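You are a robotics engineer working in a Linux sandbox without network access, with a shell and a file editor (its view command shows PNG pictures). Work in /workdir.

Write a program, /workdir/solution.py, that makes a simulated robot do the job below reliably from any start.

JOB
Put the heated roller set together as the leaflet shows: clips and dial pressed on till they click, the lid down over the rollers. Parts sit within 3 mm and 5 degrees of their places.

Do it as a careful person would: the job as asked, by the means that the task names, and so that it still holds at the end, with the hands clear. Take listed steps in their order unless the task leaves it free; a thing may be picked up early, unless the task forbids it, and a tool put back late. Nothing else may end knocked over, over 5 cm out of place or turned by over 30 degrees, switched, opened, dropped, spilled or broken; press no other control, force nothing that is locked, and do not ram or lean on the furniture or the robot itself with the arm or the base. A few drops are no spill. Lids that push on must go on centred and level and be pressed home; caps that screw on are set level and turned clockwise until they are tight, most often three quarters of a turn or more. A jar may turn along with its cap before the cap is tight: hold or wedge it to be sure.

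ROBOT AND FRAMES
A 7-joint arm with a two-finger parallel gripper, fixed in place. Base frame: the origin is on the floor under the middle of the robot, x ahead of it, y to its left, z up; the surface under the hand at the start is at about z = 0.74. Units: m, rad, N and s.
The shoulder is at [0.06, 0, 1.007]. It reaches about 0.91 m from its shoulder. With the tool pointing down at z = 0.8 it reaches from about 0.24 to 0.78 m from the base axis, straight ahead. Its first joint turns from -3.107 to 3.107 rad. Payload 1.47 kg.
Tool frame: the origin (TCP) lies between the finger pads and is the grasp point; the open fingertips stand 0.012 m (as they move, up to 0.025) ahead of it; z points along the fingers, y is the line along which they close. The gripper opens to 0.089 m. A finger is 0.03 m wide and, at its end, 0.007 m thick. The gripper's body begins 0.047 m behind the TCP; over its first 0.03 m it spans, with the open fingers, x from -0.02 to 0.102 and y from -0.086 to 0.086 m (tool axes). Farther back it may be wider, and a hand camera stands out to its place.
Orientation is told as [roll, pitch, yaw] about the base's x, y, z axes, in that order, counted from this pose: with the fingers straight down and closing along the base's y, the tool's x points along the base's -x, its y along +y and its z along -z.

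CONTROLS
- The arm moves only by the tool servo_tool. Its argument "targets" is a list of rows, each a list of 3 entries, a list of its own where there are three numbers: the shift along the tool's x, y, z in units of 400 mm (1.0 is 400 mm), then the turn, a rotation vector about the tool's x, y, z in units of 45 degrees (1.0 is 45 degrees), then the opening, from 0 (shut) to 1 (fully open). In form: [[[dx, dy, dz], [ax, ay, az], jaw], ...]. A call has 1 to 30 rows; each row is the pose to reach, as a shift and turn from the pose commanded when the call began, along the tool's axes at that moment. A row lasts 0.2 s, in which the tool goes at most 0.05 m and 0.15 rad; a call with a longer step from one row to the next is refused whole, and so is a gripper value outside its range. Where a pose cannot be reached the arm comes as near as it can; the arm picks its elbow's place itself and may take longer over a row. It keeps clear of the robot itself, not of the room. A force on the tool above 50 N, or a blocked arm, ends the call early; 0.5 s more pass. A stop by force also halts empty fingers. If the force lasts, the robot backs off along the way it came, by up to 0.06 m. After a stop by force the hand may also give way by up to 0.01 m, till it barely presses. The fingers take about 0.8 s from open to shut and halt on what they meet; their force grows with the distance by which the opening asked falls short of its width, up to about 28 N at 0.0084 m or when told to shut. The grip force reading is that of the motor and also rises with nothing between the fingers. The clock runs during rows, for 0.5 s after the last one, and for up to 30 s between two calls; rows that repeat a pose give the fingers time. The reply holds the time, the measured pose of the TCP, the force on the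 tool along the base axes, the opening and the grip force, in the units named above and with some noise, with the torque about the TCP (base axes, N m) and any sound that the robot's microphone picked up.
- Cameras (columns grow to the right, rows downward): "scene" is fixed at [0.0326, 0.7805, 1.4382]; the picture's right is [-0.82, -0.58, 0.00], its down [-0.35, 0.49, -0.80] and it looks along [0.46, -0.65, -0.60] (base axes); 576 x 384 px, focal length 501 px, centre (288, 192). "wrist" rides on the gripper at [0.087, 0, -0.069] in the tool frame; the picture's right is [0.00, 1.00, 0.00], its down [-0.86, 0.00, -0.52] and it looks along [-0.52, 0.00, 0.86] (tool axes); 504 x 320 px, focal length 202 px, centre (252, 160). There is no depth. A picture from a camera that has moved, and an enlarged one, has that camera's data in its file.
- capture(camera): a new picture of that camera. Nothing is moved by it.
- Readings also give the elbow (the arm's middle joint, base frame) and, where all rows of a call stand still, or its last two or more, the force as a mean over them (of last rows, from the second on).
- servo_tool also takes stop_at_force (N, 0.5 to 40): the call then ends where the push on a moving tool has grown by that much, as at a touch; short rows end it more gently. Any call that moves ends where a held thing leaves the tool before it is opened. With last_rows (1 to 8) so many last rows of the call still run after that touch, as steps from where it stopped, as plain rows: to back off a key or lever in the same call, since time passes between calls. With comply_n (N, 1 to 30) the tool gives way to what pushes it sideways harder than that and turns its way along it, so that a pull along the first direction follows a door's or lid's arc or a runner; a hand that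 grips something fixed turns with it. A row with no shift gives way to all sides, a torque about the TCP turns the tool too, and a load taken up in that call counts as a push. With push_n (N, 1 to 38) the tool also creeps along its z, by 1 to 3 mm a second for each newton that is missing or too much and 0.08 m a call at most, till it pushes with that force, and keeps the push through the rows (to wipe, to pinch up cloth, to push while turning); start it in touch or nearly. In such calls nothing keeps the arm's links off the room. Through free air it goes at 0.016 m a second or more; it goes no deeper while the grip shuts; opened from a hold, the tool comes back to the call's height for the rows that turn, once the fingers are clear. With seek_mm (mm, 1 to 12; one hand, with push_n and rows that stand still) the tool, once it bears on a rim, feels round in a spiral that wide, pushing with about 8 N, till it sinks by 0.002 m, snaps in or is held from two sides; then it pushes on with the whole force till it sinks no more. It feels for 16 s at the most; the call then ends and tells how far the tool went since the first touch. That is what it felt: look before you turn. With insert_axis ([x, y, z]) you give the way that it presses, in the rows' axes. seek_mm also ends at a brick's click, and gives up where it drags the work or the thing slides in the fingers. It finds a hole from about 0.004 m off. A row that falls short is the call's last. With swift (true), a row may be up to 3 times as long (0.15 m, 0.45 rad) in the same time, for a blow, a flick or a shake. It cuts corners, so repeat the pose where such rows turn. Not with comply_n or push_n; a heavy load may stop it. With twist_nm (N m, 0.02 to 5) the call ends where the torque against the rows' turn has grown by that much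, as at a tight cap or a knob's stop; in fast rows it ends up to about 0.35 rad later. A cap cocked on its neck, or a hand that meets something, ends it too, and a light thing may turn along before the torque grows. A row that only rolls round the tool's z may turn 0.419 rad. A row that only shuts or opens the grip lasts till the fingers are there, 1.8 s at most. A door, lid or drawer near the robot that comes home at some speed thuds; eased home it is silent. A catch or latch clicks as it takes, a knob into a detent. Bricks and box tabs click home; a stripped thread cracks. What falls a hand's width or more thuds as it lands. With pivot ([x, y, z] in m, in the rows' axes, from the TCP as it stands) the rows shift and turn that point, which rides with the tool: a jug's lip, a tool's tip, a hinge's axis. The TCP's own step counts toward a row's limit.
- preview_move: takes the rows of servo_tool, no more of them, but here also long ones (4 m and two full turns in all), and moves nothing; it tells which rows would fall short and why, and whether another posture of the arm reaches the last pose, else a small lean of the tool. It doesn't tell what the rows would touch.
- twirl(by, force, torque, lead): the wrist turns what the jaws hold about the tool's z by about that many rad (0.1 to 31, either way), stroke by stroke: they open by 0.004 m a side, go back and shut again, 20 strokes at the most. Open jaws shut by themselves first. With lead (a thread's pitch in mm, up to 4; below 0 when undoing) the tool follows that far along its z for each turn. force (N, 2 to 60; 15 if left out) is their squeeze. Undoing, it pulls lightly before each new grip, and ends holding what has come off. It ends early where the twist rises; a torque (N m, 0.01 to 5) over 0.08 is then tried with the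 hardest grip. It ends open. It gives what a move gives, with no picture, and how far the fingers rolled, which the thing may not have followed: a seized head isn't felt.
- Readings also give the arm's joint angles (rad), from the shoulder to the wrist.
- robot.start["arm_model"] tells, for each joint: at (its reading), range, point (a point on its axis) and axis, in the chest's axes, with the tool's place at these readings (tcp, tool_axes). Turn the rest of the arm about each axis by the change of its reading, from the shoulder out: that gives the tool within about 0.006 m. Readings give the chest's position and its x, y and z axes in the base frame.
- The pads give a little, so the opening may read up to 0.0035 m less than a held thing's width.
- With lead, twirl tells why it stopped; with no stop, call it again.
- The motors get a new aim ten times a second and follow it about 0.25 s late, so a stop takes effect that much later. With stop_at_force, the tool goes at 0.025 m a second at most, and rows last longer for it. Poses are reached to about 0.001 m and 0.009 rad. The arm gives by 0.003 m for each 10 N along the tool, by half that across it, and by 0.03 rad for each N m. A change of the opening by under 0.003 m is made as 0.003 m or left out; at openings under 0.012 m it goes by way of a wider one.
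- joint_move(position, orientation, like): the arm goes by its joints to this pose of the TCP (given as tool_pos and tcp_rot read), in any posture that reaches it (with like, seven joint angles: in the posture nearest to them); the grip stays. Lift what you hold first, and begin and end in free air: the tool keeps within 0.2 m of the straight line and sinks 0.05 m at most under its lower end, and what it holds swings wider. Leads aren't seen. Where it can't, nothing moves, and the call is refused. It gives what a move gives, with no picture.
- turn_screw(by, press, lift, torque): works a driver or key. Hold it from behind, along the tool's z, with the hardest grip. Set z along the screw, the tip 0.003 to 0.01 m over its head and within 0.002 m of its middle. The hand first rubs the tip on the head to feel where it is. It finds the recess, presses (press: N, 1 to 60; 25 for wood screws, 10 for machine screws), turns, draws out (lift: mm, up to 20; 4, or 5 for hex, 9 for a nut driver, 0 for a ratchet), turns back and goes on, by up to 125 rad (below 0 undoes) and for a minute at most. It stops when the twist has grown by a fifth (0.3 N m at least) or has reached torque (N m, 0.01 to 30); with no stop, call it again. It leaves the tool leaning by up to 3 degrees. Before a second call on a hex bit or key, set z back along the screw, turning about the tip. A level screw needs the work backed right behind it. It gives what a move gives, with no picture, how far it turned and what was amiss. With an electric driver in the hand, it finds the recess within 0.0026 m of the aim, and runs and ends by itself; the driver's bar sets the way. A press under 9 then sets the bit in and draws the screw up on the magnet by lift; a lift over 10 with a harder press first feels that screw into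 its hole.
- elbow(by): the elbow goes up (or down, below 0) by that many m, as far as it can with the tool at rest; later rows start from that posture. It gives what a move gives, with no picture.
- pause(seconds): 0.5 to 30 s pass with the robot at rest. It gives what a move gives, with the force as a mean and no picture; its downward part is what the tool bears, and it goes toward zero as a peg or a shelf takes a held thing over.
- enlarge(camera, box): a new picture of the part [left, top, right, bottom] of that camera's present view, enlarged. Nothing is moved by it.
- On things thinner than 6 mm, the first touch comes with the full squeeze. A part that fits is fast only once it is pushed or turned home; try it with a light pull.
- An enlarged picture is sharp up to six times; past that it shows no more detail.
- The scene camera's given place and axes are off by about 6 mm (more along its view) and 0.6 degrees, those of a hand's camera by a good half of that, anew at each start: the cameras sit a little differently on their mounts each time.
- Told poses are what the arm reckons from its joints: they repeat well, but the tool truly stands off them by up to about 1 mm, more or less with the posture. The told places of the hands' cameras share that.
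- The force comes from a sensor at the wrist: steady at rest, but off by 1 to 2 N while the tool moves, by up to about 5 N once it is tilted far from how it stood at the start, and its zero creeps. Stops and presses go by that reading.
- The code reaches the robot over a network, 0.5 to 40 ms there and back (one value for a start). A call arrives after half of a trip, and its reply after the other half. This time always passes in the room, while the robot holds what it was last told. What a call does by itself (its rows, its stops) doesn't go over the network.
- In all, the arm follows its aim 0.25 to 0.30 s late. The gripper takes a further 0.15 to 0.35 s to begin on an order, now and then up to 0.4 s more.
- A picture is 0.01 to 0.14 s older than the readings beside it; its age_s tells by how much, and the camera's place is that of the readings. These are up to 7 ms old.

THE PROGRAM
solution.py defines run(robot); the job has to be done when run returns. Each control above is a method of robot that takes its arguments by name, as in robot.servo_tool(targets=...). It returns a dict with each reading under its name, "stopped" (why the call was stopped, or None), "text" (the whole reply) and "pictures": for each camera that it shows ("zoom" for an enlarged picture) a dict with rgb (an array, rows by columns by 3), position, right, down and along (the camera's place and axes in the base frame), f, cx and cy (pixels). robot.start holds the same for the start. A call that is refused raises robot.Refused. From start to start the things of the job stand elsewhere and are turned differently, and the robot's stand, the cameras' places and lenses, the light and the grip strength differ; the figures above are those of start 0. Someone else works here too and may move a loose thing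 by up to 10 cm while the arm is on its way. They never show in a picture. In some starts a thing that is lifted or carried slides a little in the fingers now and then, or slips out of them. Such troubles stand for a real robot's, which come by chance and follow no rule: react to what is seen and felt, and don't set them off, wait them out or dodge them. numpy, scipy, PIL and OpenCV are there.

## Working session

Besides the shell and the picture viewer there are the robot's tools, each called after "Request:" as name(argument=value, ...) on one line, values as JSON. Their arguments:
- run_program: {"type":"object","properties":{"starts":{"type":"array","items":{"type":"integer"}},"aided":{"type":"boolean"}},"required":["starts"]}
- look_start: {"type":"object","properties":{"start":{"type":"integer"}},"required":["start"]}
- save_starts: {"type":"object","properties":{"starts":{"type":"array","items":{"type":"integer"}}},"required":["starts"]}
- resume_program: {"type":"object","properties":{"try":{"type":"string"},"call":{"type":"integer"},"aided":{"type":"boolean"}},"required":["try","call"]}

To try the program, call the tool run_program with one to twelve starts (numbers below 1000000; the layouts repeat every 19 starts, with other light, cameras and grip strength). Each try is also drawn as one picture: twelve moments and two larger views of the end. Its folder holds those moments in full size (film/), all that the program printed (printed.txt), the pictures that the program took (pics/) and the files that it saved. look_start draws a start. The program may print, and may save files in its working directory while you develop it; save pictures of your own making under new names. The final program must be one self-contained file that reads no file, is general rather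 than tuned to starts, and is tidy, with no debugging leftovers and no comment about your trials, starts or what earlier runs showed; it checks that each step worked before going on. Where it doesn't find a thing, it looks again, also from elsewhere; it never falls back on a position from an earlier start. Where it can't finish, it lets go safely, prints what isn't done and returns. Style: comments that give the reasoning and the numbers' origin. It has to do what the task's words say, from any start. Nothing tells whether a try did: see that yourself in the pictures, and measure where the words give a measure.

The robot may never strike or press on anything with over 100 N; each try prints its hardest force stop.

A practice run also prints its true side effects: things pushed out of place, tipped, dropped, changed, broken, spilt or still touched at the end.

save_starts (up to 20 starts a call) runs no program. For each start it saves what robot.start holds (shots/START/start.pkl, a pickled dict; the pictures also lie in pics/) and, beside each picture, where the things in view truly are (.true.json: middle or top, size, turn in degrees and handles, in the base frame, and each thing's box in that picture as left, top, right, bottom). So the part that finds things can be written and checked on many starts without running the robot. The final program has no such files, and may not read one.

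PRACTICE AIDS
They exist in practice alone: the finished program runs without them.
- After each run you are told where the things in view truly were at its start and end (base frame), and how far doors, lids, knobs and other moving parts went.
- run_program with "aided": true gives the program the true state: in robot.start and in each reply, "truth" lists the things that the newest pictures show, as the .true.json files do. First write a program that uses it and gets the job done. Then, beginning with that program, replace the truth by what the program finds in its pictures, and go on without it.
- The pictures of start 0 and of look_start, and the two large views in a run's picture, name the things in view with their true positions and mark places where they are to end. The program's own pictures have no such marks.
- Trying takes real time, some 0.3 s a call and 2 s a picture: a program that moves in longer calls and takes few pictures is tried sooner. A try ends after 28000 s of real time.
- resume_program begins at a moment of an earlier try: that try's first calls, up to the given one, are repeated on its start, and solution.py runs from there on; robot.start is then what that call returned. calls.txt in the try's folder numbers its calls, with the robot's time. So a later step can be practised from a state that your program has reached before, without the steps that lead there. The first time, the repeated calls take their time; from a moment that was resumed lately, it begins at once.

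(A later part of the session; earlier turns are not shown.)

```bash
cd /workdir && cat src/50_find.py
```

```text
# ---------------------------------------------------------------- finding things

WORKSPACE = ((0.22, -0.72), (0.98, 0.68))       # all that the arm can reach of the table, and a rim


def find_warmer(views, table, kind):
    """The warmer is a light plate in a dark frame: slide that pattern over the table, at every yaw."""
    step = 0.004
    grid = level_grid(*WORKSPACE, step, table + DECK + 0.004)
    total, count = np.zeros(grid.shape[:2], np.float32), np.zeros(grid.shape[:2], np.float32)
    for view in views:
        grey = np.log(cv2.blur(view.smooth.max(-1), (3, 3)) + 10)
        pixels = view.project(grid)
        seen = view.sees(pixels)
        total += seen * np.clip(sample(grey, pixels) - np.median(grey[view.open]), -0.7, 0.15)
        count += seen
    plan = np.pad(total / np.maximum(count, 1), 45)
    local = level_grid((-0.18, -0.18), (0.181, 0.181), step, 0.01)
    found = []
    for yaw in rad(np.arange(0, 360, 4)):
        points = local @ yawed(yaw)
        plate = box_distance(points, *PLATE_BOX) < -0.003
        frame = (box_distance(points, *BODY) < 0) & (box_distance(points, *PLATE_BOX) > 0)
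        pattern = (plate / plate.sum() - frame / frame.sum()).astype(np.float32)
        score = cv2.matchTemplate(plan, pattern, cv2.TM_CCORR)
        at = np.unravel_index(score.argmax(), score.shape)
        found.append((score[at], Pose((*grid[at][:2], table), yawed(yaw))))
    score, pose = max(found, key=lambda f: f[0])
    warmer = fit(Thing(kind, pose), views, (0.01, 0.01, 0.001, 1e-4, 1e-4, 0.1), (0.008, 0.005, 0.003, 0.002))
    return warmer if score > 0.25 and warmer.quality > 0.3 else None


def plate_white(views, warmer):
    """The plate's colour, which is white in truth: it tells the cast of the light and the camera."""
    points = warmer(level_grid((-0.1, -0.01), (0.1, 0.01), 0.004, PLATE).reshape(-1, 3))
    return np.median(np.vstack([sample(v.chroma, v.project(points))[v.sees(v.project(points))] for v in views]), axis=0)


def find_dots(view, warmer):
    """Centres of the white dots round the spindle, as (index, pixel) pairs; the guess may be 24 mm off."""
    step = 0.0002
    grid = level_grid(SPINDLE - 0.045, SPINDLE + 0.045, step, DOTS[0, 2])
    pixels = view.project(warmer.pose(grid))
    plan = cv2.GaussianBlur(sample(view.smooth.mean(-1), pixels), (0, 0), 1.5)
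    relief = cv2.morphologyEx(plan, cv2.MORPH_TOPHAT, cv2.getStructuringElement(cv2.MORPH_ELLIPSE, (21, 21)))
    relief *= grow(~view.sees(pixels), 10) == 0
    cells = np.round((DOTS - grid[0, 0])[:, :2] / step).astype(int)
    at_dots = np.array([relief[i - 120:i + 121, j - 120:j + 121] for i, j in cells])
    score = np.sqrt(at_dots).sum(0) + 3 * np.sqrt(np.sort(at_dots, 0)[2])       # many faint ones beat one glint
    shift = np.array(np.unravel_index(score.argmax(), score.shape)) - 120
    pairs = []
    for k, (i, j) in enumerate(cells + shift):
        window = np.s_[i - 11:i + 12, j - 11:j + 12]
        weight = np.maximum(relief[window] - 0.5 * relief[window].max(), 0)
        if relief[window].max() > 25 and weight.sum() - weight[1:-1, 1:-1].sum() < 0.02 * weight.sum():
            pairs.append((k, np.tensordot(weight, pixels[window], 2) / weight.sum()))
    return pairs if len(pairs) >= 4 else []


def dot_poses(arm, warmer, count=7):
    """Tool poses for looking at the dots, each chosen for what it adds to the knowledge of the camera's mount."""
    spindle = warmer.pose(SPINDLE)
    bearing = np.arctan2(spindle[1], spindle[0])
    options = []
    for twist, lean, x, y, distance in itertools.product(range(-120, 121, 40), (0, 15, 30, 45), (-0.8, 0, 0.8),
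                                                         (-0.55, -0.1), (0.22, 0.27, 0.33)):
        R = tool_axes(bearing, rad(lean)) @ yawed(rad(twist))
        ray = unit(np.array([x, y, 1]))
        tool = Pose(spindle - R @ CAMERA(ray * distance), R)
        camera, hand = tool @ CAMERA, hand_at(tool, 0.02)
        steep = (camera.R @ ray)[2] < -np.cos(rad(36))          # flatter, and the posts hide the dots
        free = hand[:, 2].min() > arm.table + HEADROOM and hand[:, 0].max() < warmer.pose.p[0] + 0.17
        if steep and free and arm.kin.reaches(tool):
            # How a shift and a turn of the camera, and a shift of the dots, change where it sees them.
            J = np.hstack([np.eye(3), np.cross(ray * distance, np.eye(3)), camera.R.T])
            options.append((tool, J.T @ (np.eye(3) - 0.8 * np.outer(ray, ray)) @ J / 0.0004 ** 2))
    known, chosen = np.diag(1 / np.repeat((0.004, 0.007, 0.01), 3) ** 2), []
    while options and len(chosen) < count:
        tool, gain = options.pop(int(np.argmax([np.linalg.slogdet(known + gain)[1] for _, gain in options])))
        q = arm.kin.solve(tool)
        if q is not None:
            known = known + gain
            chosen.append((q[6], tool))
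    return [tool for _, tool in sorted(chosen, key=lambda c: c[0])]


def calibrate(sightings, warmer):
    """The camera's true mount and the warmer's pose that fit the dots in all views, and the worst view's miss in m."""
    def unpack(x):
        return Pose(x[:3], turn(x[3:6])), Pose(warmer.pose.p + x[6:9], yawed(warmer.pose.yaw + x[9]))

    def misses(x):
        mount, pose = unpack(x)
        for view, pairs in sightings:
            d = (view.told @ mount).local(pose(DOTS[[k for k, _ in pairs]]))
            yield d[:, :2] - (np.array([p for _, p in pairs]) - view.centre) / view.f * d[:, 2:]

    def weighed(x):
        """The dots of a view share the arm's error of some 0.4 mm; the mount is told to 4 mm and 0.007 rad."""
        rows = [np.r_[m.mean(0) / 0.0004, (m - m.mean(0)).ravel() / 0.00015] for m in misses(x)]
        return np.concatenate(rows + [x[:3] / 0.004, x[3:6] / 0.007])

    x = least_squares(weighed, np.zeros(10), x_scale=0.001, loss="soft_l1", f_scale=2).x
    return *unpack(x), max(np.linalg.norm(m.mean(0)) for m in misses(x))


class Ground:
    """Where the table is bare, and how high a thing stands. Wood is yellower than boards, leaflet or floor: red
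    less blue is 0.2 to 0.5 on it, as the light falls, and some 0.2 less on a board beside it."""
    STEP = 0.004

    def __init__(self, views, white, table):
        self.grid = level_grid(*WORKSPACE, self.STEP, table)
        yellow = []
        for view in views:
            pixels = view.project(self.grid + BOARD * UP)
            red, blue = np.moveaxis(sample(cv2.blur(view.chroma, (3, 3)), pixels) - white, -1, 0)
            yellow.append(np.ma.array(red - blue, mask=~view.sees(pixels) | (red + 0.6 * blue > 0.11)))
        yellow, outside = np.ma.array(yellow).max(0).filled(0), 1       # the most: tall things hide wood from some views
        for half in BOARD_HALVES:
            outside = np.minimum(outside, self.board(np.where(outside > 0.004, yellow, 1), half))
        self.bare = (yellow > 0.19) & (outside > 0)
        self.floors = table + BOARD * (outside < 0)
        self.tops = np.where(np.abs(outside + 0.002) < 0.006, table + BOARD + RIM, self.floors)
        self.ends = self.grid[0, self.bare.sum(0) > 15, 1][[0, -1]]
        self.front = self.grid[self.bare.sum(1) > 15, 0, 0][0]
        self.heap_tops, self.heap_gaps = np.zeros_like(self.tops), np.ones_like(self.tops)

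    def board(self, yellow, half):
        """Find the rectangle with a step in colour along its sides and no wood in it; return each cell's distance
        from it. On a log scale the step counts as much in the shade as in the light."""
        local = level_grid((-0.22, -0.22), (0.221, 0.221), self.STEP, 0)
        plan = np.pad(np.log(np.clip(yellow, 0.1, 0.5), dtype=np.float32), len(local) // 2, "edge")
        box, found = ((-half[0], -half[1], -1), (*half, 1)), []
        for yaw in rad(np.arange(-30, 31)):
            across = box_distance(local @ yawed(yaw), *box) / 0.005
            step, inside = across * np.exp(-across ** 2), across < 0
            pattern = step / np.abs(step).sum() - 0.15 * inside / inside.sum()
            score = cv2.matchTemplate(plan, pattern.astype(np.float32), cv2.TM_CCORR)
            at = np.unravel_index(score.argmax(), score.shape)
            found.append((score[at], Pose(self.grid[at], yawed(yaw))))
        return box_distance(max(found, key=lambda f: f[0])[1].local(self.grid), *box)

    def cells(self, points):
        cells = np.round((points[..., :2] - WORKSPACE[0]) / self.STEP).astype(int)
        return tuple(np.clip(cells[..., k], 0, self.bare.shape[k] - 1) for k in (0, 1))

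    def floor(self, points):
        return self.floors[self.cells(points)]

    def top(self, points):
        return self.tops[self.cells(points)]

    def exposure(self, points):
        """How far they lie within 0.2 m of the front edge, which is as far as a dropped part tumbles."""
        return np.maximum(self.front + 0.2 - points[..., 0], 0)

    def add_heap(self, tops):
        """Something that is no part stands so high in each cell; 0 where there is nothing."""
        outside, inside = (cv2.distanceTransform(mask.astype(np.uint8), cv2.DIST_L2, 5) for mask in (tops == 0, tops > 0))
        self.heap_gaps = np.minimum(self.heap_gaps, (outside - inside) * self.STEP)
        self.heap_tops = np.maximum(self.heap_tops, cv2.dilate(tops, np.ones((9, 9))))

    def heap_distance(self, points):
        cells = self.cells(points)
        return np.maximum(self.heap_gaps[cells], points[..., 2] - self.heap_tops[cells])


def peaks(score, grid, apart, count):
    """The grid points of the highest scores, some way apart."""
    score = score.copy()
    for _ in range(count):
        at = np.unravel_index(score.argmax(), score.shape)
        yield score[at], grid[at]
        score[np.linalg.norm(grid - grid[at], axis=-1) < apart] = -np.inf


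def find_lid(views, floors):
    """The knob is a spot darker than all round it, which all views put at one place; the edges tell the yaw."""
    step = 0.003
    radius = np.linalg.norm(level_grid((-0.033, -0.033), (0.034, 0.034), step, 0), axis=-1)

    def edginess(lid):
        outlines = [(view, *visible_outline(lid, view)[1:]) for view in views]
        return sum(np.minimum(edge_strength(view, pixels, normals, np.arange(-8, 9) / 2).max(1), 4).sum()
                   for view, pixels, normals in outlines if len(pixels))

    found = []
    for floor in floors:
        grid = level_grid(*WORKSPACE, step, floor + 0.091)
        darkness = np.full(grid.shape[:2], np.inf)
        for view in views:
            pixels = view.project(grid)
            grey = cv2.blur(sample(np.log(view.smooth.max(-1) + 10), pixels), (4, 4))
            around = cv2.erode(grey, (np.abs(radius - 0.030) < 0.002).astype(np.uint8))
            darkness = np.where(grow(~view.sees(pixels), 0.038 / step), darkness, np.minimum(darkness, around - grey))
        darkness = cv2.GaussianBlur(np.where(np.isfinite(darkness), np.maximum(darkness, 0), 0), (0, 0), 0.006 / step)
        for _, knob in peaks(darkness, grid, 0.04, 4):
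            guess = max((Thing(LID, Pose(knob - 0.091 * UP, yawed(a))) for a in rad(np.arange(0, 180, 3))), key=edginess)
            for shift in itertools.product((-0.005, 0.005), (-0.005, 0.005), (0,)):     # a glint may shift the spot
                found.append(fit(Thing(LID, guess.pose.shifted(shift)), views, (0.01, 0.01, 0.005, 0.03, 0.03, 0.1),
                                 (0.012, 0.008, 0.004, 0.002, 0.0015)))
    lid = max(found, key=lambda thing: thing.quality)
    return lid if lid.quality > 0.35 else None


def point_dial(dial, views):
    """Turn the dial about its axis till its pointer lies on the reddest radius. If its top is in view and shows
    no red, this is not how it lies: its quality is then 0."""
    angles = rad(np.arange(0, 360, 2))
    radii = np.array([[yawed(a) @ (0, r, DIAL.height) for r in np.linspace(0.004, 0.010, 7)] for a in angles])
    total, count = np.zeros(len(angles)), np.zeros(len(angles))
    for view in views:
        pixels = view.project(dial.pose(radii))
        seen = view.sees(pixels) & (unit(dial.pose.local(view.camera.p))[2] > 0.35)
        total += (sample(view.chroma[..., 0], pixels) * seen).sum(1)
        count += seen.sum(1)
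    red = total / np.maximum(count, 1)
    if red.max() - np.median(red) < 0.05:
        return Thing(DIAL, dial.pose, dial.quality * (count.min() == 0 and dial.stance < 1))
    return Thing(DIAL, dial.pose @ Pose(R=yawed(angles[red.argmax()])), dial.quality)


def find_dial(views, white, floors):
    """The pointer is a short, dark red stroke on white; the dial's middle lies 7 mm from it, toward one end."""
    guesses = []
    for view in views:
        green = view.smooth[..., 1]
        around = cv2.morphologyEx(green, cv2.MORPH_CLOSE, np.ones((7, 7)))
        strokes = blobs((green < 0.88 * around) & (around > np.median(green[view.open])) & view.open)
        for pixels, floor in itertools.product([p for p in strokes if 5 <= len(p) <= 100], floors):
            points = view.onto(pixels, floor + DIAL.height)
            middle = points.mean(0)
            _, sizes, axes = np.linalg.svd((points - middle) / np.sqrt(len(points)), full_matrices=False)
            beside = sample(view.chroma, view.project(middle + 0.004 * np.outer((-1, 1), axes[1])))
            red = view.chroma[pixels[:, 1], pixels[:, 0], 0].mean() - beside[:, 0].mean()
            if 0.0014 < sizes[0] < 0.004 and sizes[1] < 0.0013 and np.abs(beside - white).max() < 0.12 and red > 0.05:
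                guesses += [Thing(DIAL, Pose(middle - 0.007 * way - DIAL.height * UP, yawed(np.arctan2(-way[0], way[1]))))
                            for way in (axes[0], -axes[0])]
    found = [point_dial(fit(guess, views, (0.004, 0.004, 0.003, 0.05, 0.05, 0.1), (0.003, 0.002, 0.0015, 0.001)), views)
             for guess in guesses]
    return max((dial for dial in found if dial.quality > 0.42), key=lambda dial: dial.quality, default=None)


def find_fallen_dial(views, white, known, floor):
    """On its side or its head the dial is just a spot whiter than wood or board, which all views put at one place."""
    step = 0.002
    grid = level_grid(*WORKSPACE, step, 0)
    grid[..., 2] = floor(grid)
    spots = np.full(grid.shape[:2], np.inf)
    for view in views:
        pixels = view.project(grid + 0.014 * UP)
        whiteness = cv2.blur(-np.abs(sample(view.chroma, pixels) - white).sum(-1), (5, 5))
        spot = cv2.morphologyEx(whiteness, cv2.MORPH_TOPHAT, np.ones((23, 23)))
        spots = np.where(grow(~view.sees(pixels), 3), spots, np.minimum(spots, spot))
    spots[np.isinf(spots) | np.any([thing.distance(grid + 0.014 * UP) < 0.008 for thing in known], 0)] = 0
    found = []
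    for _, spot in peaks(cv2.GaussianBlur(spots, (0, 0), 0.005 / step), grid, 0.03, 8):
        for pose in attitudes(DIAL, 30, [0]):
            dial = Thing(DIAL, pose.shifted(spot))
            dial = point_dial(fit(dial, views, reaches=(0.005, 0.003, 0.002), **leeway(dial, 0.004, 0.2)), views)
            found.append(point_dial(fit(dial, views, reaches=(0.0015, 0.001), **leeway(dial, 0.002, 0.1)), views))
    return max((dial for dial in found if dial.quality > 0.55), key=lambda dial: dial.quality, default=None)


def find_roller(view, white, roller):
    """A roller seen from straight above, at most some millimetres from its supposed place; or None."""
    masks = [colour_masks(view, white)[roller.kind.colour]]
    seen = fit(roller, [view], (0.004, 0.004, 1e-4, 1e-4, 1e-4, 1e-4), (0.005, 0.003, 0.001, 0.0005, 0.0003), masks=masks)
    return seen if seen.quality > 0.55 and sample(masks[0] * 1.0, view.project(seen.pose(seen.kind.crown))).mean() > 0.5 else None


def find_gap(view, white, clip):
    """From straight above, the colour reaches about 1.7 mm farther out where a clip is round the roller than in
    its gap; the edges of the two lips then give the angle to within a degree. Returns by what angle the gap is
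    turned from the clip's supposed pose, or None for a bare roller."""
    def polar(image, angles, radii):
        rays = np.c_[np.sin(angles), -np.cos(angles), np.zeros(len(angles))]
        return sample(image, view.project(clip.pose(rays[:, None] * (clip.kind.radius + radii[:, None]) + clip.kind.height * UP)))

    angles, step = rad(np.arange(-180, 180, 1.0)), 0.0001
    tint = polar(colour_masks(view, white)["tint"], angles, np.arange(-0.005, 0.003, step))
    reach, fits = step * np.clip((tint - 0.07) / 0.1, 0, 1).sum(1), []
    for angle in angles:
        wall = np.clip((np.abs(wrap(angles - angle)) - HALF_GAP) / rad(6), -0.5, 0.5)
        terms = np.c_[wall, np.ones(len(angles)), np.sin(angles), np.cos(angles)]      # the last two allow for centring
        weights = np.linalg.lstsq(terms, reach, rcond=None)[0]
        if weights[0] > 0.0008:
            fits.append((np.abs(terms @ weights - reach).mean(), angle))
    if not fits:
        return None
    lips = []
    for side in (-1, 1):
        angles = min(fits)[1] + side * HALF_GAP + rad(np.arange(-8, 8.1, 0.25))
        profile = polar(view.smooth, angles, np.linspace(-0.0014, -0.0004, 5)).mean(1)
        lips.append(angles[2 + contrast(profile[4:] - profile[:-4]).argmax()])
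    return wrap(np.mean(lips))


def attitudes(kind, step, rolls=range(0, 360, 30), tilts=(90,)):
    """The ways in which a part can rest, at yaws a step apart: poses over a floor at z = 0, its middle at x = y = 0.
    A clip lies as an arch (roll 0) or on its back (180), or in between if propped; the flange props a lying roller by 3 degrees."""
    roller, either_end = isinstance(kind, Roller), len(kind.twins) == 2
    ways = [(tilt + 3 * roller, roll) for tilt in tilts for roll in rolls[:1 if roller else None]]
    for tilt, roll in [(0, 0)] + ways + [(180, 0)] * (not either_end):
        R = turn((rad(tilt), 0, 0)) @ yawed(rad(roll))
        middle = R @ (0, 0, kind.height / 2)
        resting = Pose((-middle[0], -middle[1], -(kind.corners @ R[2]).min()), R)
        span = 1 if roller and tilt in (0, 180) else 180 if either_end and tilt == 90 else 360
        yield from (Pose(R=yawed(yaw)) @ resting for yaw in rad(np.arange(0, span, step)))


def rocks(part):
    """Whether it can rest at more than one roll about its own axis; a clip that lies on both its lips cannot."""
    return not part.stance and not (isinstance(part.kind, Clip) and part.pose.R[2, 1] > 0.8)


def leeway(part, shift, swing):
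    """Spread and axes for fitting a part that rests on something: it may be shifted, swung and perhaps rolled,
    but it is hardly lifted or tilted."""
    if part.stance:
        return dict(spread=(shift, shift, shift / 2, 0.03, 0.03, swing))
    axis = part.pose.R[:, 2]
    side = unit(np.cross(UP, axis))
    return dict(spread=(shift, shift, shift / 2, 0.3 if rocks(part) else 0.03, 0.03, swing),
                axes=np.c_[axis, side, np.cross(axis, side)])


class PartSearch:
    """Explains the pink or purple pixels of some views, part by part. A pixel votes 1 for an unexplained thing of
    that colour along its ray, -1 against, and 0 where one might be hidden. The warmer hides only what lies beside
    it, so there are two layers of votes: 0 for things beside the warmer, 1 for things on it."""

    def __init__(self, views, white, colour, warmer, known, floor):
        self.views, self.grid = views, level_grid(*WORKSPACE, Ground.STEP, 0)
        self.grid[..., 2] = floor(self.grid)
        self.layers = (self.grid[..., 2] > warmer.pose.p[2] + DECK / 2).astype(int)
        self.masks, self.votes, self.taken = [], [], [warmer]
        for view in views:
            masks = colour_masks(view, white)
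            own, unsure = masks[colour], ~view.open | masks["purple" if colour == "pink" else "pink"]
            for thing in known:
                if thing.kind is LID:           # tinted much like a pale clip
                    behind = grow(silhouette(thing, view), 3) > 0
                    own, unsure = own & ~(behind & (masks["tint"] < 0.33)), unsure | behind
            self.masks.append(own)
            self.votes.append(np.array([np.where(own, 1, hidden - 1.0) for hidden in (unsure | silhouette(warmer, view), unsure)], np.float32))
        for thing in known:
            if thing.kind.colour:
                self.explain(thing)

    def explain(self, thing):
        for view, layers in zip(self.views, self.votes):
            layers[(grow(silhouette(thing, view), 0.0015 * view.scale(thing.middle)) > 0) & (layers > 0)] = 0
            for votes in layers if isinstance(thing.kind, Roller) else ():
                fill(votes, view.project(thing.pose(ring(thing.kind.radius, thing.kind.height))), 0)
        self.taken.append(thing)

    def matter(self, height):
        """Where, so high over the floor, something unexplained of this colour is: some view says so, none says otherwise."""
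        pixels = [view.project(self.grid + height * UP) for view in self.views]
        votes = np.array([np.choose(self.layers, [sample(votes, where, cv2.INTER_NEAREST) for votes in layers])
                          for where, layers in zip(pixels, self.votes)])
        return (votes > 0).any(0) & (votes >= 0).all(0)

    def agreement(self, thing, layer):
        """Share of the silhouette that has the colour, and share that no other part has explained yet."""
        votes = np.concatenate([v[layer][silhouette(thing, view) > 0] for view, v in zip(self.views, self.votes)])
        return (votes > 0).sum() / max((votes != 0).sum(), 1), (votes > 0).sum() / max(len(votes), 1)

    def guesses(self, spot, layer, kinds, anyhow):
        """The best pose near the spot for each way of resting: colour inside the silhouette, none just outside."""
        offsets = np.stack([level_grid((-0.03, -0.03), (0.031, 0.031), 0.002, z) for z in (np.arange(-5, 6) * 0.004 if anyhow else [0])])
        centre, windows = spot + 0.02 * UP, []
        for view, votes in zip(self.views, self.votes):
            scale, middle = view.scale(centre), view.project(centre)
            if view.inside(middle, -0.02 * scale):
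                half = int(0.05 * scale)
                corner = np.round(middle).astype(int) - half
                patch = sample(votes[layer], np.dstack(np.meshgrid(*[np.arange(c - half, c + 3 * half + 1) for c in corner])), cv2.INTER_NEAREST)
                windows.append((view, scale, corner, np.array([2 * half + 1] * 2), patch, view.project(centre + offsets) - middle + half))
        found = []
        for kind in kinds:
            for pose in attitudes(kind, 20, tilts=(25, 50, 70, 90)) if anyhow else attitudes(kind, 15):
                thing, score = Thing(kind, pose.shifted(spot)), np.zeros(offsets.shape[:-1])
                for view, scale, corner, size, patch, shifts in windows:
                    inside = silhouette(thing, view, corner, size)
                    pattern = (2.0 * inside - grow(inside, 0.003 * scale)).astype(np.float32)
                    score += sample(cv2.matchTemplate(patch, pattern, cv2.TM_CCORR), shifts) / scale ** 2
                at = np.unravel_index(score.argmax(), score.shape)
                found.append((score[at], Thing(kind, thing.pose.shifted(offsets[at]))))
        return [thing for _, thing in sorted(found, key=lambda f: -f[0])]

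    def part_at(self, spot, layer, kinds, anyhow):
        tried, best, best_score = [], None, 0
        near = [thing for thing in self.taken if thing.distance(spot) < 0.08]
        for guess in self.guesses(spot, layer, kinds, anyhow):
            if any(t.kind is guess.kind and np.linalg.norm(t.middle - guess.middle) < 0.008
                   and np.linalg.norm(turn_of(t.pose.R.T @ guess.pose.R)) < rad(25) for t in tried):
                continue
            tried.append(guess)
            freedom = dict(spread=(0.01, 0.01, 0.01, 0.3, 0.3, 0.3), others=near) if anyhow else leeway(guess, 0.01, 0.3)
            thing = fit(guess, self.views, reaches=(0.006, 0.004, 0.003, 0.0015, 0.001), masks=self.masks, **freedom)
            coloured, fresh = self.agreement(thing, layer)
            score = thing.quality * coloured ** 2
            if coloured > 0.8 and fresh > 0.25 and thing.quality > 0.4 and score > best_score:
                best, best_score = thing, score
            if len(tried) == (20 if anyhow else 6):
                break
        return best

    def run(self, kinds, anyhow=0):
        """The parts that rest on the floor; or up to so many that may lean or be wedged anyhow, and half hidden."""
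        heights = np.arange(0.008, 0.11, 0.008) if anyhow else np.array([0.012, 0.024])
        parts, done, step = [], np.zeros(self.grid.shape[:2], bool), Ground.STEP
        for _ in range(3 + anyhow if anyhow else 30):
            levels = np.array([self.matter(z) for z in heights], np.float32)
            depth = cv2.distanceTransform(levels.any(0).astype(np.uint8), cv2.DIST_L2, 5) * step
            done |= grow(depth > 0.045, 0.075 / step) > 0     # far wider than any huddle of parts
            dense = cv2.GaussianBlur(levels.sum(0) / 3 if anyhow else levels.max(0), (0, 0), 0.008 / step) * ~done
            at = np.unravel_index(dense.argmax(), dense.shape)
            if dense[at] < 0.33 or 0 < anyhow == len(parts):
                break
            amount = levels[:, np.linalg.norm(self.grid - self.grid[at], axis=-1) < 0.02].sum(1)
            spot = self.grid[at] + (heights @ amount / amount.sum() - 0.018 if anyhow else 0) * UP
            part = self.part_at(spot, self.layers[at], kinds, anyhow)
            if part:
                parts.append(part)
                self.explain(part)
            else:
                done |= np.linalg.norm(self.grid - self.grid[at], axis=-1) < 0.03
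        return parts

    def rest(self):
        """The height over each cell of whatever else has this colour: the cloth, mostly."""
        levels = [self.matter(z) for z in np.arange(0.006, 0.1, 0.008)]
        solid = cv2.morphologyEx(levels[0].astype(np.uint8), cv2.MORPH_OPEN, np.ones((3, 3)))
        return solid * (self.grid[..., 2] + 0.006 + 0.008 * np.sum(levels, 0))
```

```bash
cd /workdir && cat src/60_scene.py src/70_plan.py
```

```text
# ---------------------------------------------------------------- what stands where

# Places of the camera (x, y) 0.4 m over the table, and the tool's lean: with the fingers all but shut, the first
# set shows most of the table twice. The second is for things that the first does not find.
SURVEYS = ([(0.46, 0.32, 30), (0.68, 0.32, 25), (0.68, 0, 25), (0.68, -0.32, 25), (0.46, -0.32, 30), (0.46, 0, 30)],
           [(0.40, -0.16, 15), (0.58, -0.44, 30), (0.74, -0.16, 32), (0.74, 0.16, 32), (0.58, 0.44, 30), (0.40, 0.16, 15)])
COLOURS = {"pink": (SMALL_CLIP, SMALL_ROLLER), "purple": (LARGE_CLIP, LARGE_ROLLER)}


class Scene:
    """The table as last seen, kept up to date as parts are moved."""

    def __init__(self, arm, eye):
        self.arm, self.eye = arm, eye
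        self.filled = []                        # seats that have their parts
        self.loose = []
        self.warmer = self.white = self.ground = None
        self.calibrated = False
        self.far = 0                            # the greatest x at which a thing stood at first

    def assembly(self):
        return Warmer([Thing(seat.kind, seat.pose) for seat in self.filled if seat.kind is not LID])

    def seated(self):
        return [Thing(seat.kind, self.warmer @ seat.pose) for seat in self.filled]

    def on_warmer(self, part):
        return box_distance(self.warmer.local(part.middle) * (1, 1, 0), *BODY) <= 0

    def stock(self):
        """By name, how many more parts are known, seated or loose, than the set has."""
        count = collections.Counter(part.kind.name for part in self.loose + self.seated())
        count.subtract(seat.kind.name for step in STEPS for seat in step)
        return count

    def missing(self):
        return -self.stock()

    def surplus(self):
        return +self.stock()

    def add(self, part):
        self.loose.append(part)
        self.arm.headroom = max(self.arm.headroom, part.corners()[:, 2].max() + 0.015 - self.arm.table)

    def floor(self, points):
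        """The height at which a part would rest."""
        level = self.warmer.local(points) * (1, 1, 0)
        return np.select([box_distance(level, *box) <= 0 for box in (PLATE_BOX, BODY)],
                         [self.arm.table + PLATE, self.arm.table + DECK], self.ground.floor(points))

    def view_from(self, x, y, height, lean=30):
        """A picture with the camera at this place over the table and the fingers all but shut."""
        R = tool_axes(0, rad(lean))
        self.arm.travel(self.arm.kin.drawn_in(Pose((x, y, self.arm.table + height) - R @ CAMERA.p, R)), jaw=0.014)
        return self.eye.doubled()

    def locate_warmer(self):
        """Measure it as a whole, which gives its yaw best: pressing parts on may have shifted it."""
        view = self.view_from(*self.warmer.p[:2] - (0.03, 0), 0.3)
        seen = fit(Thing(self.assembly(), self.warmer), [view], (0.004, 0.004, 0.0005, 1e-4, 1e-4, 0.03), (0.005, 0.003, 0.002, 0.001))
        if seen.quality < 0.45:
            raise Trouble("the warmer is not where it was")
        self.warmer = seen.pose

    def survey(self):
        """Look over the whole table; if something is missing, onto the rollers and from further places too."""
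        views, before = [], self.loose
        for places in SURVEYS:
            views += [self.view_from(x, y, 0.4, lean) for x, y, lean in places]
            warmer = find_warmer(views, self.arm.table, self.assembly())
            if warmer is None:
                continue
            if not self.calibrated:
                warmer = self.calibrate(warmer)
                for view in views:
                    view.remount(self.eye.mount)
            self.warmer = warmer.pose
            self.take_stock(views)
            self.search_posts()
            if not self.missing():
                break
        if warmer is None:
            raise Trouble("the warmer is not to be seen")
        for part, old in itertools.product(self.loose, before):     # what is known of a clip's ends stays known
            if old.kind.name == part.kind.name and np.linalg.norm(old.middle - part.middle) < 0.006 and old.kind is not part.kind:
                part.pose = max((part.pose @ twin for twin in part.kind.twins), key=lambda pose: pose.R[:, 2] @ old.pose.R[:, 2])
                part.kind = old.kind

    def calibrate(self, warmer):
        """The camera sits a little off its told place: measure that on the dots, and the table's height with it."""
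        sightings = []
        for tool in dot_poses(self.arm, warmer):
            self.arm.travel(tool)
            view = self.eye.close(cube(warmer.pose(SPINDLE), (0.038, 0.038, 0)))
            sightings.append((view, find_dots(view, warmer)))
        good = [sighting for sighting in sightings if sighting[1]]
        if len(good) < 5 or not sightings[-1][1]:
            raise Trouble("the warmer's dots are not where they were")
        mount, pose, miss = calibrate(good, warmer)
        if miss > 0.0015:                       # more than the arm's error explains
            raise Trouble("the warmer did not keep still")
        self.eye.mount, self.arm.table, self.calibrated = mount, pose.p[2], True
        return Thing(warmer.kind, pose)

    def take_stock(self, views):
        self.white = plate_white(views, self.warmer)
        self.ground = Ground(views, self.white, self.arm.table)
        self.loose = []
        wanted, floors = self.missing(), self.arm.table + np.array([0, BOARD, DECK])
        found = [find_lid(views, floors[1:]) if LID.name in wanted else None,
                 find_dial(views, self.white, floors) if DIAL.name in wanted else None]
        for part in filter(None, found):
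            self.add(part)
        for colour, kinds in COLOURS.items():
            search = PartSearch(views, self.white, colour, Thing(BARE_WARMER, self.warmer), self.loose + self.seated(), self.floor)
            for part in search.run(kinds):
                self.add(part)
            for kind in kinds:
                for part in search.run([kind], self.missing()[kind.name]) if kind.name in self.missing() else ():
                    self.add(part)
            self.ground.add_heap(search.rest())
        things = self.loose + [Thing(BARE_WARMER, self.warmer)]
        if DIAL.name in self.missing() and (dial := find_fallen_dial(views, self.white, things, self.floor)):
            self.add(dial)
        self.far = self.far or max(thing.corners()[:, 0].max() for thing in things)

    def look_down_on(self, seat):
        """A close view from straight over a seat, between the open fingers."""
        pose = self.warmer @ seat.pose
        R = tool_axes(np.arctan2(pose.p[1], pose.p[0]), LOOK_DOWN)
        self.arm.travel(self.arm.hover(Pose(pose.p - R @ (CAMERA @ self.eye.mount).p, R)), jaw=FULL_OPENING)
        return self.eye.close(cube(pose((0, 0, seat.kind.height)), (0.03, 0.03, 0)))

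    def inspect_post(self, seat):
        """Look down on a clip's seat. Returns the clip that is on the roller there, if any; what is not there
        no longer counts as seated."""
        under = ROLLER_SEATS[CLIP_SEATS.index(seat)]
        view, angle = self.look_down_on(seat), None
        if roller := find_roller(view, self.white, Thing(under.kind, self.warmer @ under.pose)):
            clip = Thing(seat.kind, roller.pose.raised(FLANGE))
            angle = find_gap(view, self.white, clip)
        self.filled = [s for s in self.filled if (s is not under or roller) and (s is not seat or angle is not None)]
        return None if angle is None else Thing(seat.kind, clip.pose @ Pose(R=yawed(angle)))

    def search_posts(self):
        """A clip that sits loosely on a roller hardly shows from afar, nor does a roller that is gone."""
        for under, seat in zip(ROLLER_SEATS, CLIP_SEATS):
            if under in self.filled and any(seat.kind.name[:5] in name for name in self.missing() + self.surplus()):
                clip = self.inspect_post(seat)
                if clip and seat not in self.filled:
                    self.loose = [part for part in self.loose if np.linalg.norm(part.middle - clip.middle) > 0.012] + [clip]

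    def clearance(self, points, spare):
        """How near the points come to what must not be touched, and to loose things. The part that is being
        handled, and a roller under it, stand at the point spare and do not count."""
        x, y, z = points.T
        # The leaflet stands 0.03 m or more behind all else and leans back by 30 degrees; walls may stand at the
        # table's ends. A floor can be neared more closely than things, as its height is known best.
        fixed = min((max(self.far, spare[0]) + 0.025 + 0.5 * (z - self.arm.table) - x).min(), y.min() - self.ground.ends[0],
                    self.ground.ends[1] - y.max(), (z - self.ground.top(points)).min() + 0.003)
        low = points[z < self.arm.table + self.arm.headroom]

        def nearest(things):
            gaps = [0.01]
            for thing in things:
                middle = thing.middle
                if np.hypot(*(middle - spare)[:2]) > 0.008:
                    near = low[np.hypot(low[:, 0] - middle[0], low[:, 1] - middle[1]) < thing.kind.extent + 0.01]
                    gaps += [thing.distance(near).min()] if len(near) else []
            return min(gaps)

        on_warmer = self.warmer.local(low)
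        on_warmer = on_warmer[np.hypot(on_warmer[:, 0], on_warmer[:, 1]) < 0.19]
        return (min(fixed, BARE_WARMER.distance(on_warmer).min(initial=1), nearest(self.seated())),
                min(nearest(self.loose), self.ground.heap_distance(points).min()))

    def relief(self):
        """The height over each point at which a part is carried: 0.02 m over all that stands within 0.04 m of it.
        The lower it is carried, the less far it tumbles if it slips."""
        ground = self.ground
        leaflet = self.arm.table + np.clip(2 * (ground.grid[..., 0] - self.far - 0.025), 0.015, 0.1)
        tops = np.max([ground.tops, ground.heap_tops, leaflet], 0)
        warmer = Thing(BARE_WARMER, self.warmer)
        for thing in self.loose + [warmer]:
            corners, mask = thing.corners(), np.zeros(tops.shape, np.uint8)
            fill(mask, np.transpose(ground.cells(corners))[:, ::-1], 1)
            tops = np.maximum(tops, mask * (self.arm.table + PLATE + 0.060 if thing is warmer else corners[:, 2].max()))
        tops = cv2.dilate(tops, cv2.getStructuringElement(cv2.MORPH_ELLIPSE, (21, 21))) + 0.02
        return lambda points: tops[ground.cells(points)]

    def free_spots(self):
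        """Roomy places on the bare table, near the robot, where a part can be stood to take it anew."""
        grid = self.ground.grid
        room = cv2.distanceTransform(np.pad(self.ground.bare, 1).astype(np.uint8), cv2.DIST_L2, 5)[1:-1, 1:-1] * Ground.STEP
        for thing in self.loose + [Thing(BARE_WARMER, self.warmer)]:
            room = np.minimum(room, thing.distance(grid + 0.015 * UP))
        reach = np.hypot(grid[..., 0], grid[..., 1])            # at 0.5 m the hand can lean both ways
        handy = np.minimum(room, 0.09) - 0.3 * (np.abs(reach - 0.5) + self.ground.exposure(grid)) - 0.1 * np.abs(grid[..., 1] + 0.1)
        return [spot for score, spot in peaks(np.where(room > 0.045, handy, -np.inf), grid, 0.12, 3) if np.isfinite(score)]


# ---------------------------------------------------------------- choosing grasps

Grasp = collections.namedtuple("Grasp", "tool width cost")          # tool: its pose in the part's frame
Goal = collections.namedtuple("Goal", "pose seat cost")             # without a seat: a stop on the table
Move = collections.namedtuple("Move", "cost part grasp opening goal release")
ROOM = ((0.004, 0), (0.0015, 0), (0.001, 0.006))                    # gap kept round the hand; how far loose parts may be brushed


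def pinch(frame, lean, width, depth, cost=0.0, most=0.007):
    """A grasp that closes along the frame's y, leans toward its x and has the pads' lowest edge depth under its
    origin. Leaning pads reach down with a corner, so that corner is brought nearer to the origin, by up to most."""
    R = tool_axes(0, lean)
    x = np.clip(-PAD_HALF * lean / rad(45), -most, most)
    point = (0, 0, (PAD_HALF - abs(x)) * np.sin(abs(lean)) - depth)
    return Grasp(frame @ Pose(point - R @ (x, 0, fingertip(width)), R), width, cost)


def grasps(part):
    """Flat pads hold a round wall at any lean about the line along which they close."""
    kind = part.kind
    if part.stance:
        end = Pose() if part.stance > 0 else kind.over
        depth = min(0.024, kind.height - kind.wall[0] - 0.0035)     # the pads end 3.5 mm over what is below
        turns = [(a, 0) for a in range(0, 360, 15)]
        if isinstance(kind, Clip):              # the wall goes on for 39 degrees past its widest line
            turns = [(side + a, (a / 35) ** 4) for side in (0, 180) for a in (0, -15, 15, -28, 28, -38, 38)]
        for (a, cost), lean in itertools.product(turns, (0, 10, 20, 30, 40, 50, -15, -30, -40)):
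            yield pinch(end @ Pose((0, 0, kind.height), yawed(rad(a + 90))), rad(lean), 2 * kind.radius, depth, cost)
        return
    axis = part.pose.R[:, 2]
    side = unit(np.cross(UP, axis))
    depth = min(0.012, part.middle[2] - part.corners()[:, 2].min() - 0.0025)
    walled = not isinstance(kind, Clip) or abs(side @ part.pose.R[:, 1]) < np.cos(HALF_GAP)     # on both sides
    for way, (lift, cost) in itertools.product((1, -1), ((0, 0), (0.004, 1))):      # less deep, if the floor is uneven
        along = part.pose.inv() @ Pose(part.middle, np.c_[way * axis, way * side, np.cross(axis, side)])
        for lean, shift in itertools.product((0, 15, 25, 30, 35, 45, 50, 55, 60), (0, -0.007, 0.007)):
            for sign in (1, -1)[:1 + bool(lean)] if walled else ():
                yield pinch(along @ Pose((shift, 0, 0)), rad(sign * lean), 2 * kind.radius, depth - lift,
                            cost + 30 * abs(shift), 0.02)
        if isinstance(kind, Clip):              # by its two ends
            for lean in (0, 15, 30, 40, -15, -30):
                yield pinch(along @ Pose(R=yawed(rad(90))), rad(lean), kind.height, depth - lift, cost + 0.3)


def odd_grasps(part, count=12000):
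    """Any hold at all, for a part that has fallen where the usual ones have no room. The pads may cover as little
    as 4 mm of a wall or of a clip's end faces, and may be 10 degrees askew: a light part turns to suit them."""
    kind, rng = part.kind, np.random.default_rng(0)
    for _ in range(count):
        if isinstance(kind, Clip) and rng.random() < 0.5:
            point = yawed(rng.uniform(-1, 1) * (kind.half_arc - 0.3)) @ (0, kind.radius - 0.0013, kind.height / 2)
            closing, width = UP, kind.height
        else:
            point = UP * rng.uniform(kind.wall[0] + 0.004, kind.wall[1] - 0.004)
            closing, width = yawed(rng.uniform(-1, 1) * (kind.half_arc - np.pi / 2))[0], 2 * kind.radius
        y = unit(closing * rng.choice((-1, 1)) + rng.uniform(-0.12, 0.12, 3))
        down = part.pose.R.T @ np.r_[rng.normal(0, 0.5, 2), -1]
        z = unit(down - (down @ y) * y)
        R, x, depth = np.c_[np.cross(y, z), y, z], rng.uniform(-0.012, 0.012), rng.uniform(0.004, 0.012)
        yield Grasp(Pose(point - R @ (x, 0, fingertip(width) - depth), R), width, 60 * (abs(x) + 0.012 - depth))


class Planner:
    """Finds the next move: straight to a seat, or by way of the table where no one grasp serves both ends."""

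    def __init__(self, scene):
        self.scene, self.kin = scene, scene.arm.kin
        self.failed = []                        # tool poses over places where it went wrong; others are tried first
        self.margin, self.brush = ROOM[-1]
        self.checked = {}                       # the same poses come up again and again in one search

    def tiers(self):
        """Runs a search with less and less room round the hand, till the caller has what it needs."""
        for self.margin, self.brush in ROOM:
            self.checked = {}
            yield

    def strain(self, tools):
        """How awkward each of a stack of tool poses is: by its lean, the wrist's twist and the arm's stretch."""
        lean, wrist = np.arccos(np.minimum(-tools.R[:, 2, 2], 1)), self.kin.wrist(tools)
        twist = wrap(tools.yaw - np.arctan2(wrist[:, 1], wrist[:, 0]))
        stretch = np.maximum(0, np.abs(self.kin.stretch(tools) - 0.43) - 0.15)
        cost = 0.5 * ((lean / rad(45)) ** 2 + (twist / rad(120)) ** 4 + (stretch / 0.05) ** 2)
        for bad in self.failed:
            cost += 2 * (np.hypot(*(tools.p - bad.p).T[:2]) < 0.03) * ((tools.R * bad.R).sum((1, 2)) > 2.85)
        return np.where((lean < rad(66)) & self.kin.reaches(tools), cost, np.inf)

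    def opening(self, tool, width, spare):
        key = tuple(np.r_[tool.p, tool.R.ravel(), width].round(4))
        if key not in self.checked:
            self.checked[key] = self.widest_opening(tool, width, spare)
        return self.checked[key]

    def widest_opening(self, tool, width, spare):
        """The widest useful opening at which the hand has room in this pose, or None. The joints keep 0.1 rad
        more than they need, as the true pose will differ a little."""
        for opening in (width + 0.014, width + 0.007):
            fixed, loose = self.scene.clearance(hand_at(tool, opening), spare)
            if fixed > self.margin and loose > self.margin - self.brush:
                q = self.kin.solve(tool, 0.3)
                if q is None or self.kin.solve(self.scene.arm.hover(tool), 0.3) is None:
                    return None
                elbow, wrist = self.kin.forward(q)[1][[3, 5]]
                forearm = wrist + np.outer((0, 0.05, 0.10, 0.15), unit(elbow - wrist))[:, None] + 0.06 * BALL
                return opening if min(self.scene.clearance(forearm.reshape(-1, 3), spare)) > 0.005 else None
        return None

    def still_fits(self, part, tool, width):
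        """Whether a planned grasp has any room left, now that the part has been measured."""
        fixed, loose = self.scene.clearance(hand_at(tool, width + 0.007), part.middle)
        return fixed > 0 and loose > -0.008 and self.kin.solve(tool) is not None

    def move(self, part, goals, held=None, holds=grasps):
        """The cheapest move of this part to one of the goals, or None; held is the grasp, if it has one already."""
        goals = [goal._replace(pose=goal.pose @ twin) for goal in goals for twin in part.kind.twins]
        ends, end_costs = stack([goal.pose for goal in goals]), [goal.cost for goal in goals]
        options = [held] if held else list(holds(part))
        costs = [0] if held else self.strain(part.pose @ stack([g.tool for g in options])) + [g.cost for g in options]
        best = Move(np.inf, *[None] * 5)
        for cost, grasp in sorted(zip(costs, options), key=lambda option: option[0]):
            if cost >= best.cost:
                break
            totals = cost + self.strain(ends @ grasp.tool) + end_costs
            better = [k for k in np.argsort(totals)[:None if held else 10] if totals[k] < best.cost - 0.05]
            opening = better and (1 if held else self.opening(part.pose @ grasp.tool, grasp.width, part.middle))
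            for k in better if opening else ():
                release = self.opening(goals[k].pose @ grasp.tool, grasp.width, Thing(part.kind, goals[k].pose).middle)
                if release:
                    tight = 0.3 * (opening < grasp.width + 0.01)
                    best = min(best, Move(totals[k] + tight, part, grasp, opening, goals[k], release), key=lambda m: m.cost)
                    break
        return best if best.part else None

    def stops(self, kind, stance, onward):
        """Poses of that stance on the table from which the part can go on to one of the onward goals."""
        things = [Thing(kind, pose.shifted(spot)) for spot in self.scene.free_spots() for pose in attitudes(kind, 45, (0, 180))]
        moves = [self.move(thing, onward) for thing in things if thing.stance == stance and kind is not LID]
        return [Goal(move.part.pose, None, move.cost + 0.7 + 5 * self.scene.ground.exposure(move.part.middle)) for move in moves if move]

    def next_move(self, parts, seats):
        """One grasp turns a part by a right angle at most, so the way back from a seat leads over a stop on its
        foot, one lying and one on its head. Each stop counts as much as an awkward pose. Room is better than none,
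        and loose parts are brushed aside only when nothing else is left."""
        for _ in self.tiers():
            goals = {part.kind: [Goal(self.scene.warmer @ seat.pose, seat, 0) for seat in seats if seat.takes(part.kind)]
                     for part in parts}
            moves = [self.move(part, goals[part.kind]) for part in parts]
            for count, stance in enumerate((1, 0, -1), 1):
                if any(move and move.cost < 1.5 * count for move in moves):
                    break
                stops = {kind: self.stops(kind, stance, onward) for kind, onward in goals.items()}
                goals = {kind: onward + stops[kind] for kind, onward in goals.items()}
                moves += [self.move(part, stops[part.kind]) for part in parts]
            if any(moves):
                return min(filter(None, moves), key=lambda move: move.cost)
        return self.rescue(parts)

    def rescue(self, parts):
        """A move that just gets one of the parts out into the open, as it lies; or None."""
        for part in (part for _ in self.tiers() for part in parts):
            resting = Pose(-np.r_[part.middle[:2], part.corners()[:, 2].min()]) @ part.pose
            goals = [Goal(Pose(spot, yawed(a)) @ resting, None, 0) for spot in self.scene.free_spots() for a in rad(np.arange(0, 360, 45))]
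            if move := part.kind is not LID and self.move(part, goals, holds=odd_grasps):
                return move
        return None

    def parking(self, part, grasp):
        """A move to the table for a part that is in the fingers already, or back to where it was; or None.
        Laid down at any roll, a clip finds its rest by itself."""
        goals = [Goal(part.pose, None, 2)] * (part.kind is LID or not self.scene.on_warmer(part))
        for spot in self.scene.free_spots() * (part.kind is not LID):
            goals += [Goal(pose.shifted(spot), None, 2 * (pose.R[2, 2] < 0.9) + 2 * abs(pose.R[2, 0]))
                      for pose in attitudes(part.kind, 30, range(0, 360, 15))]
        for _ in self.tiers():
            if move := self.move(part, goals, grasp):
                return move
        return None
```

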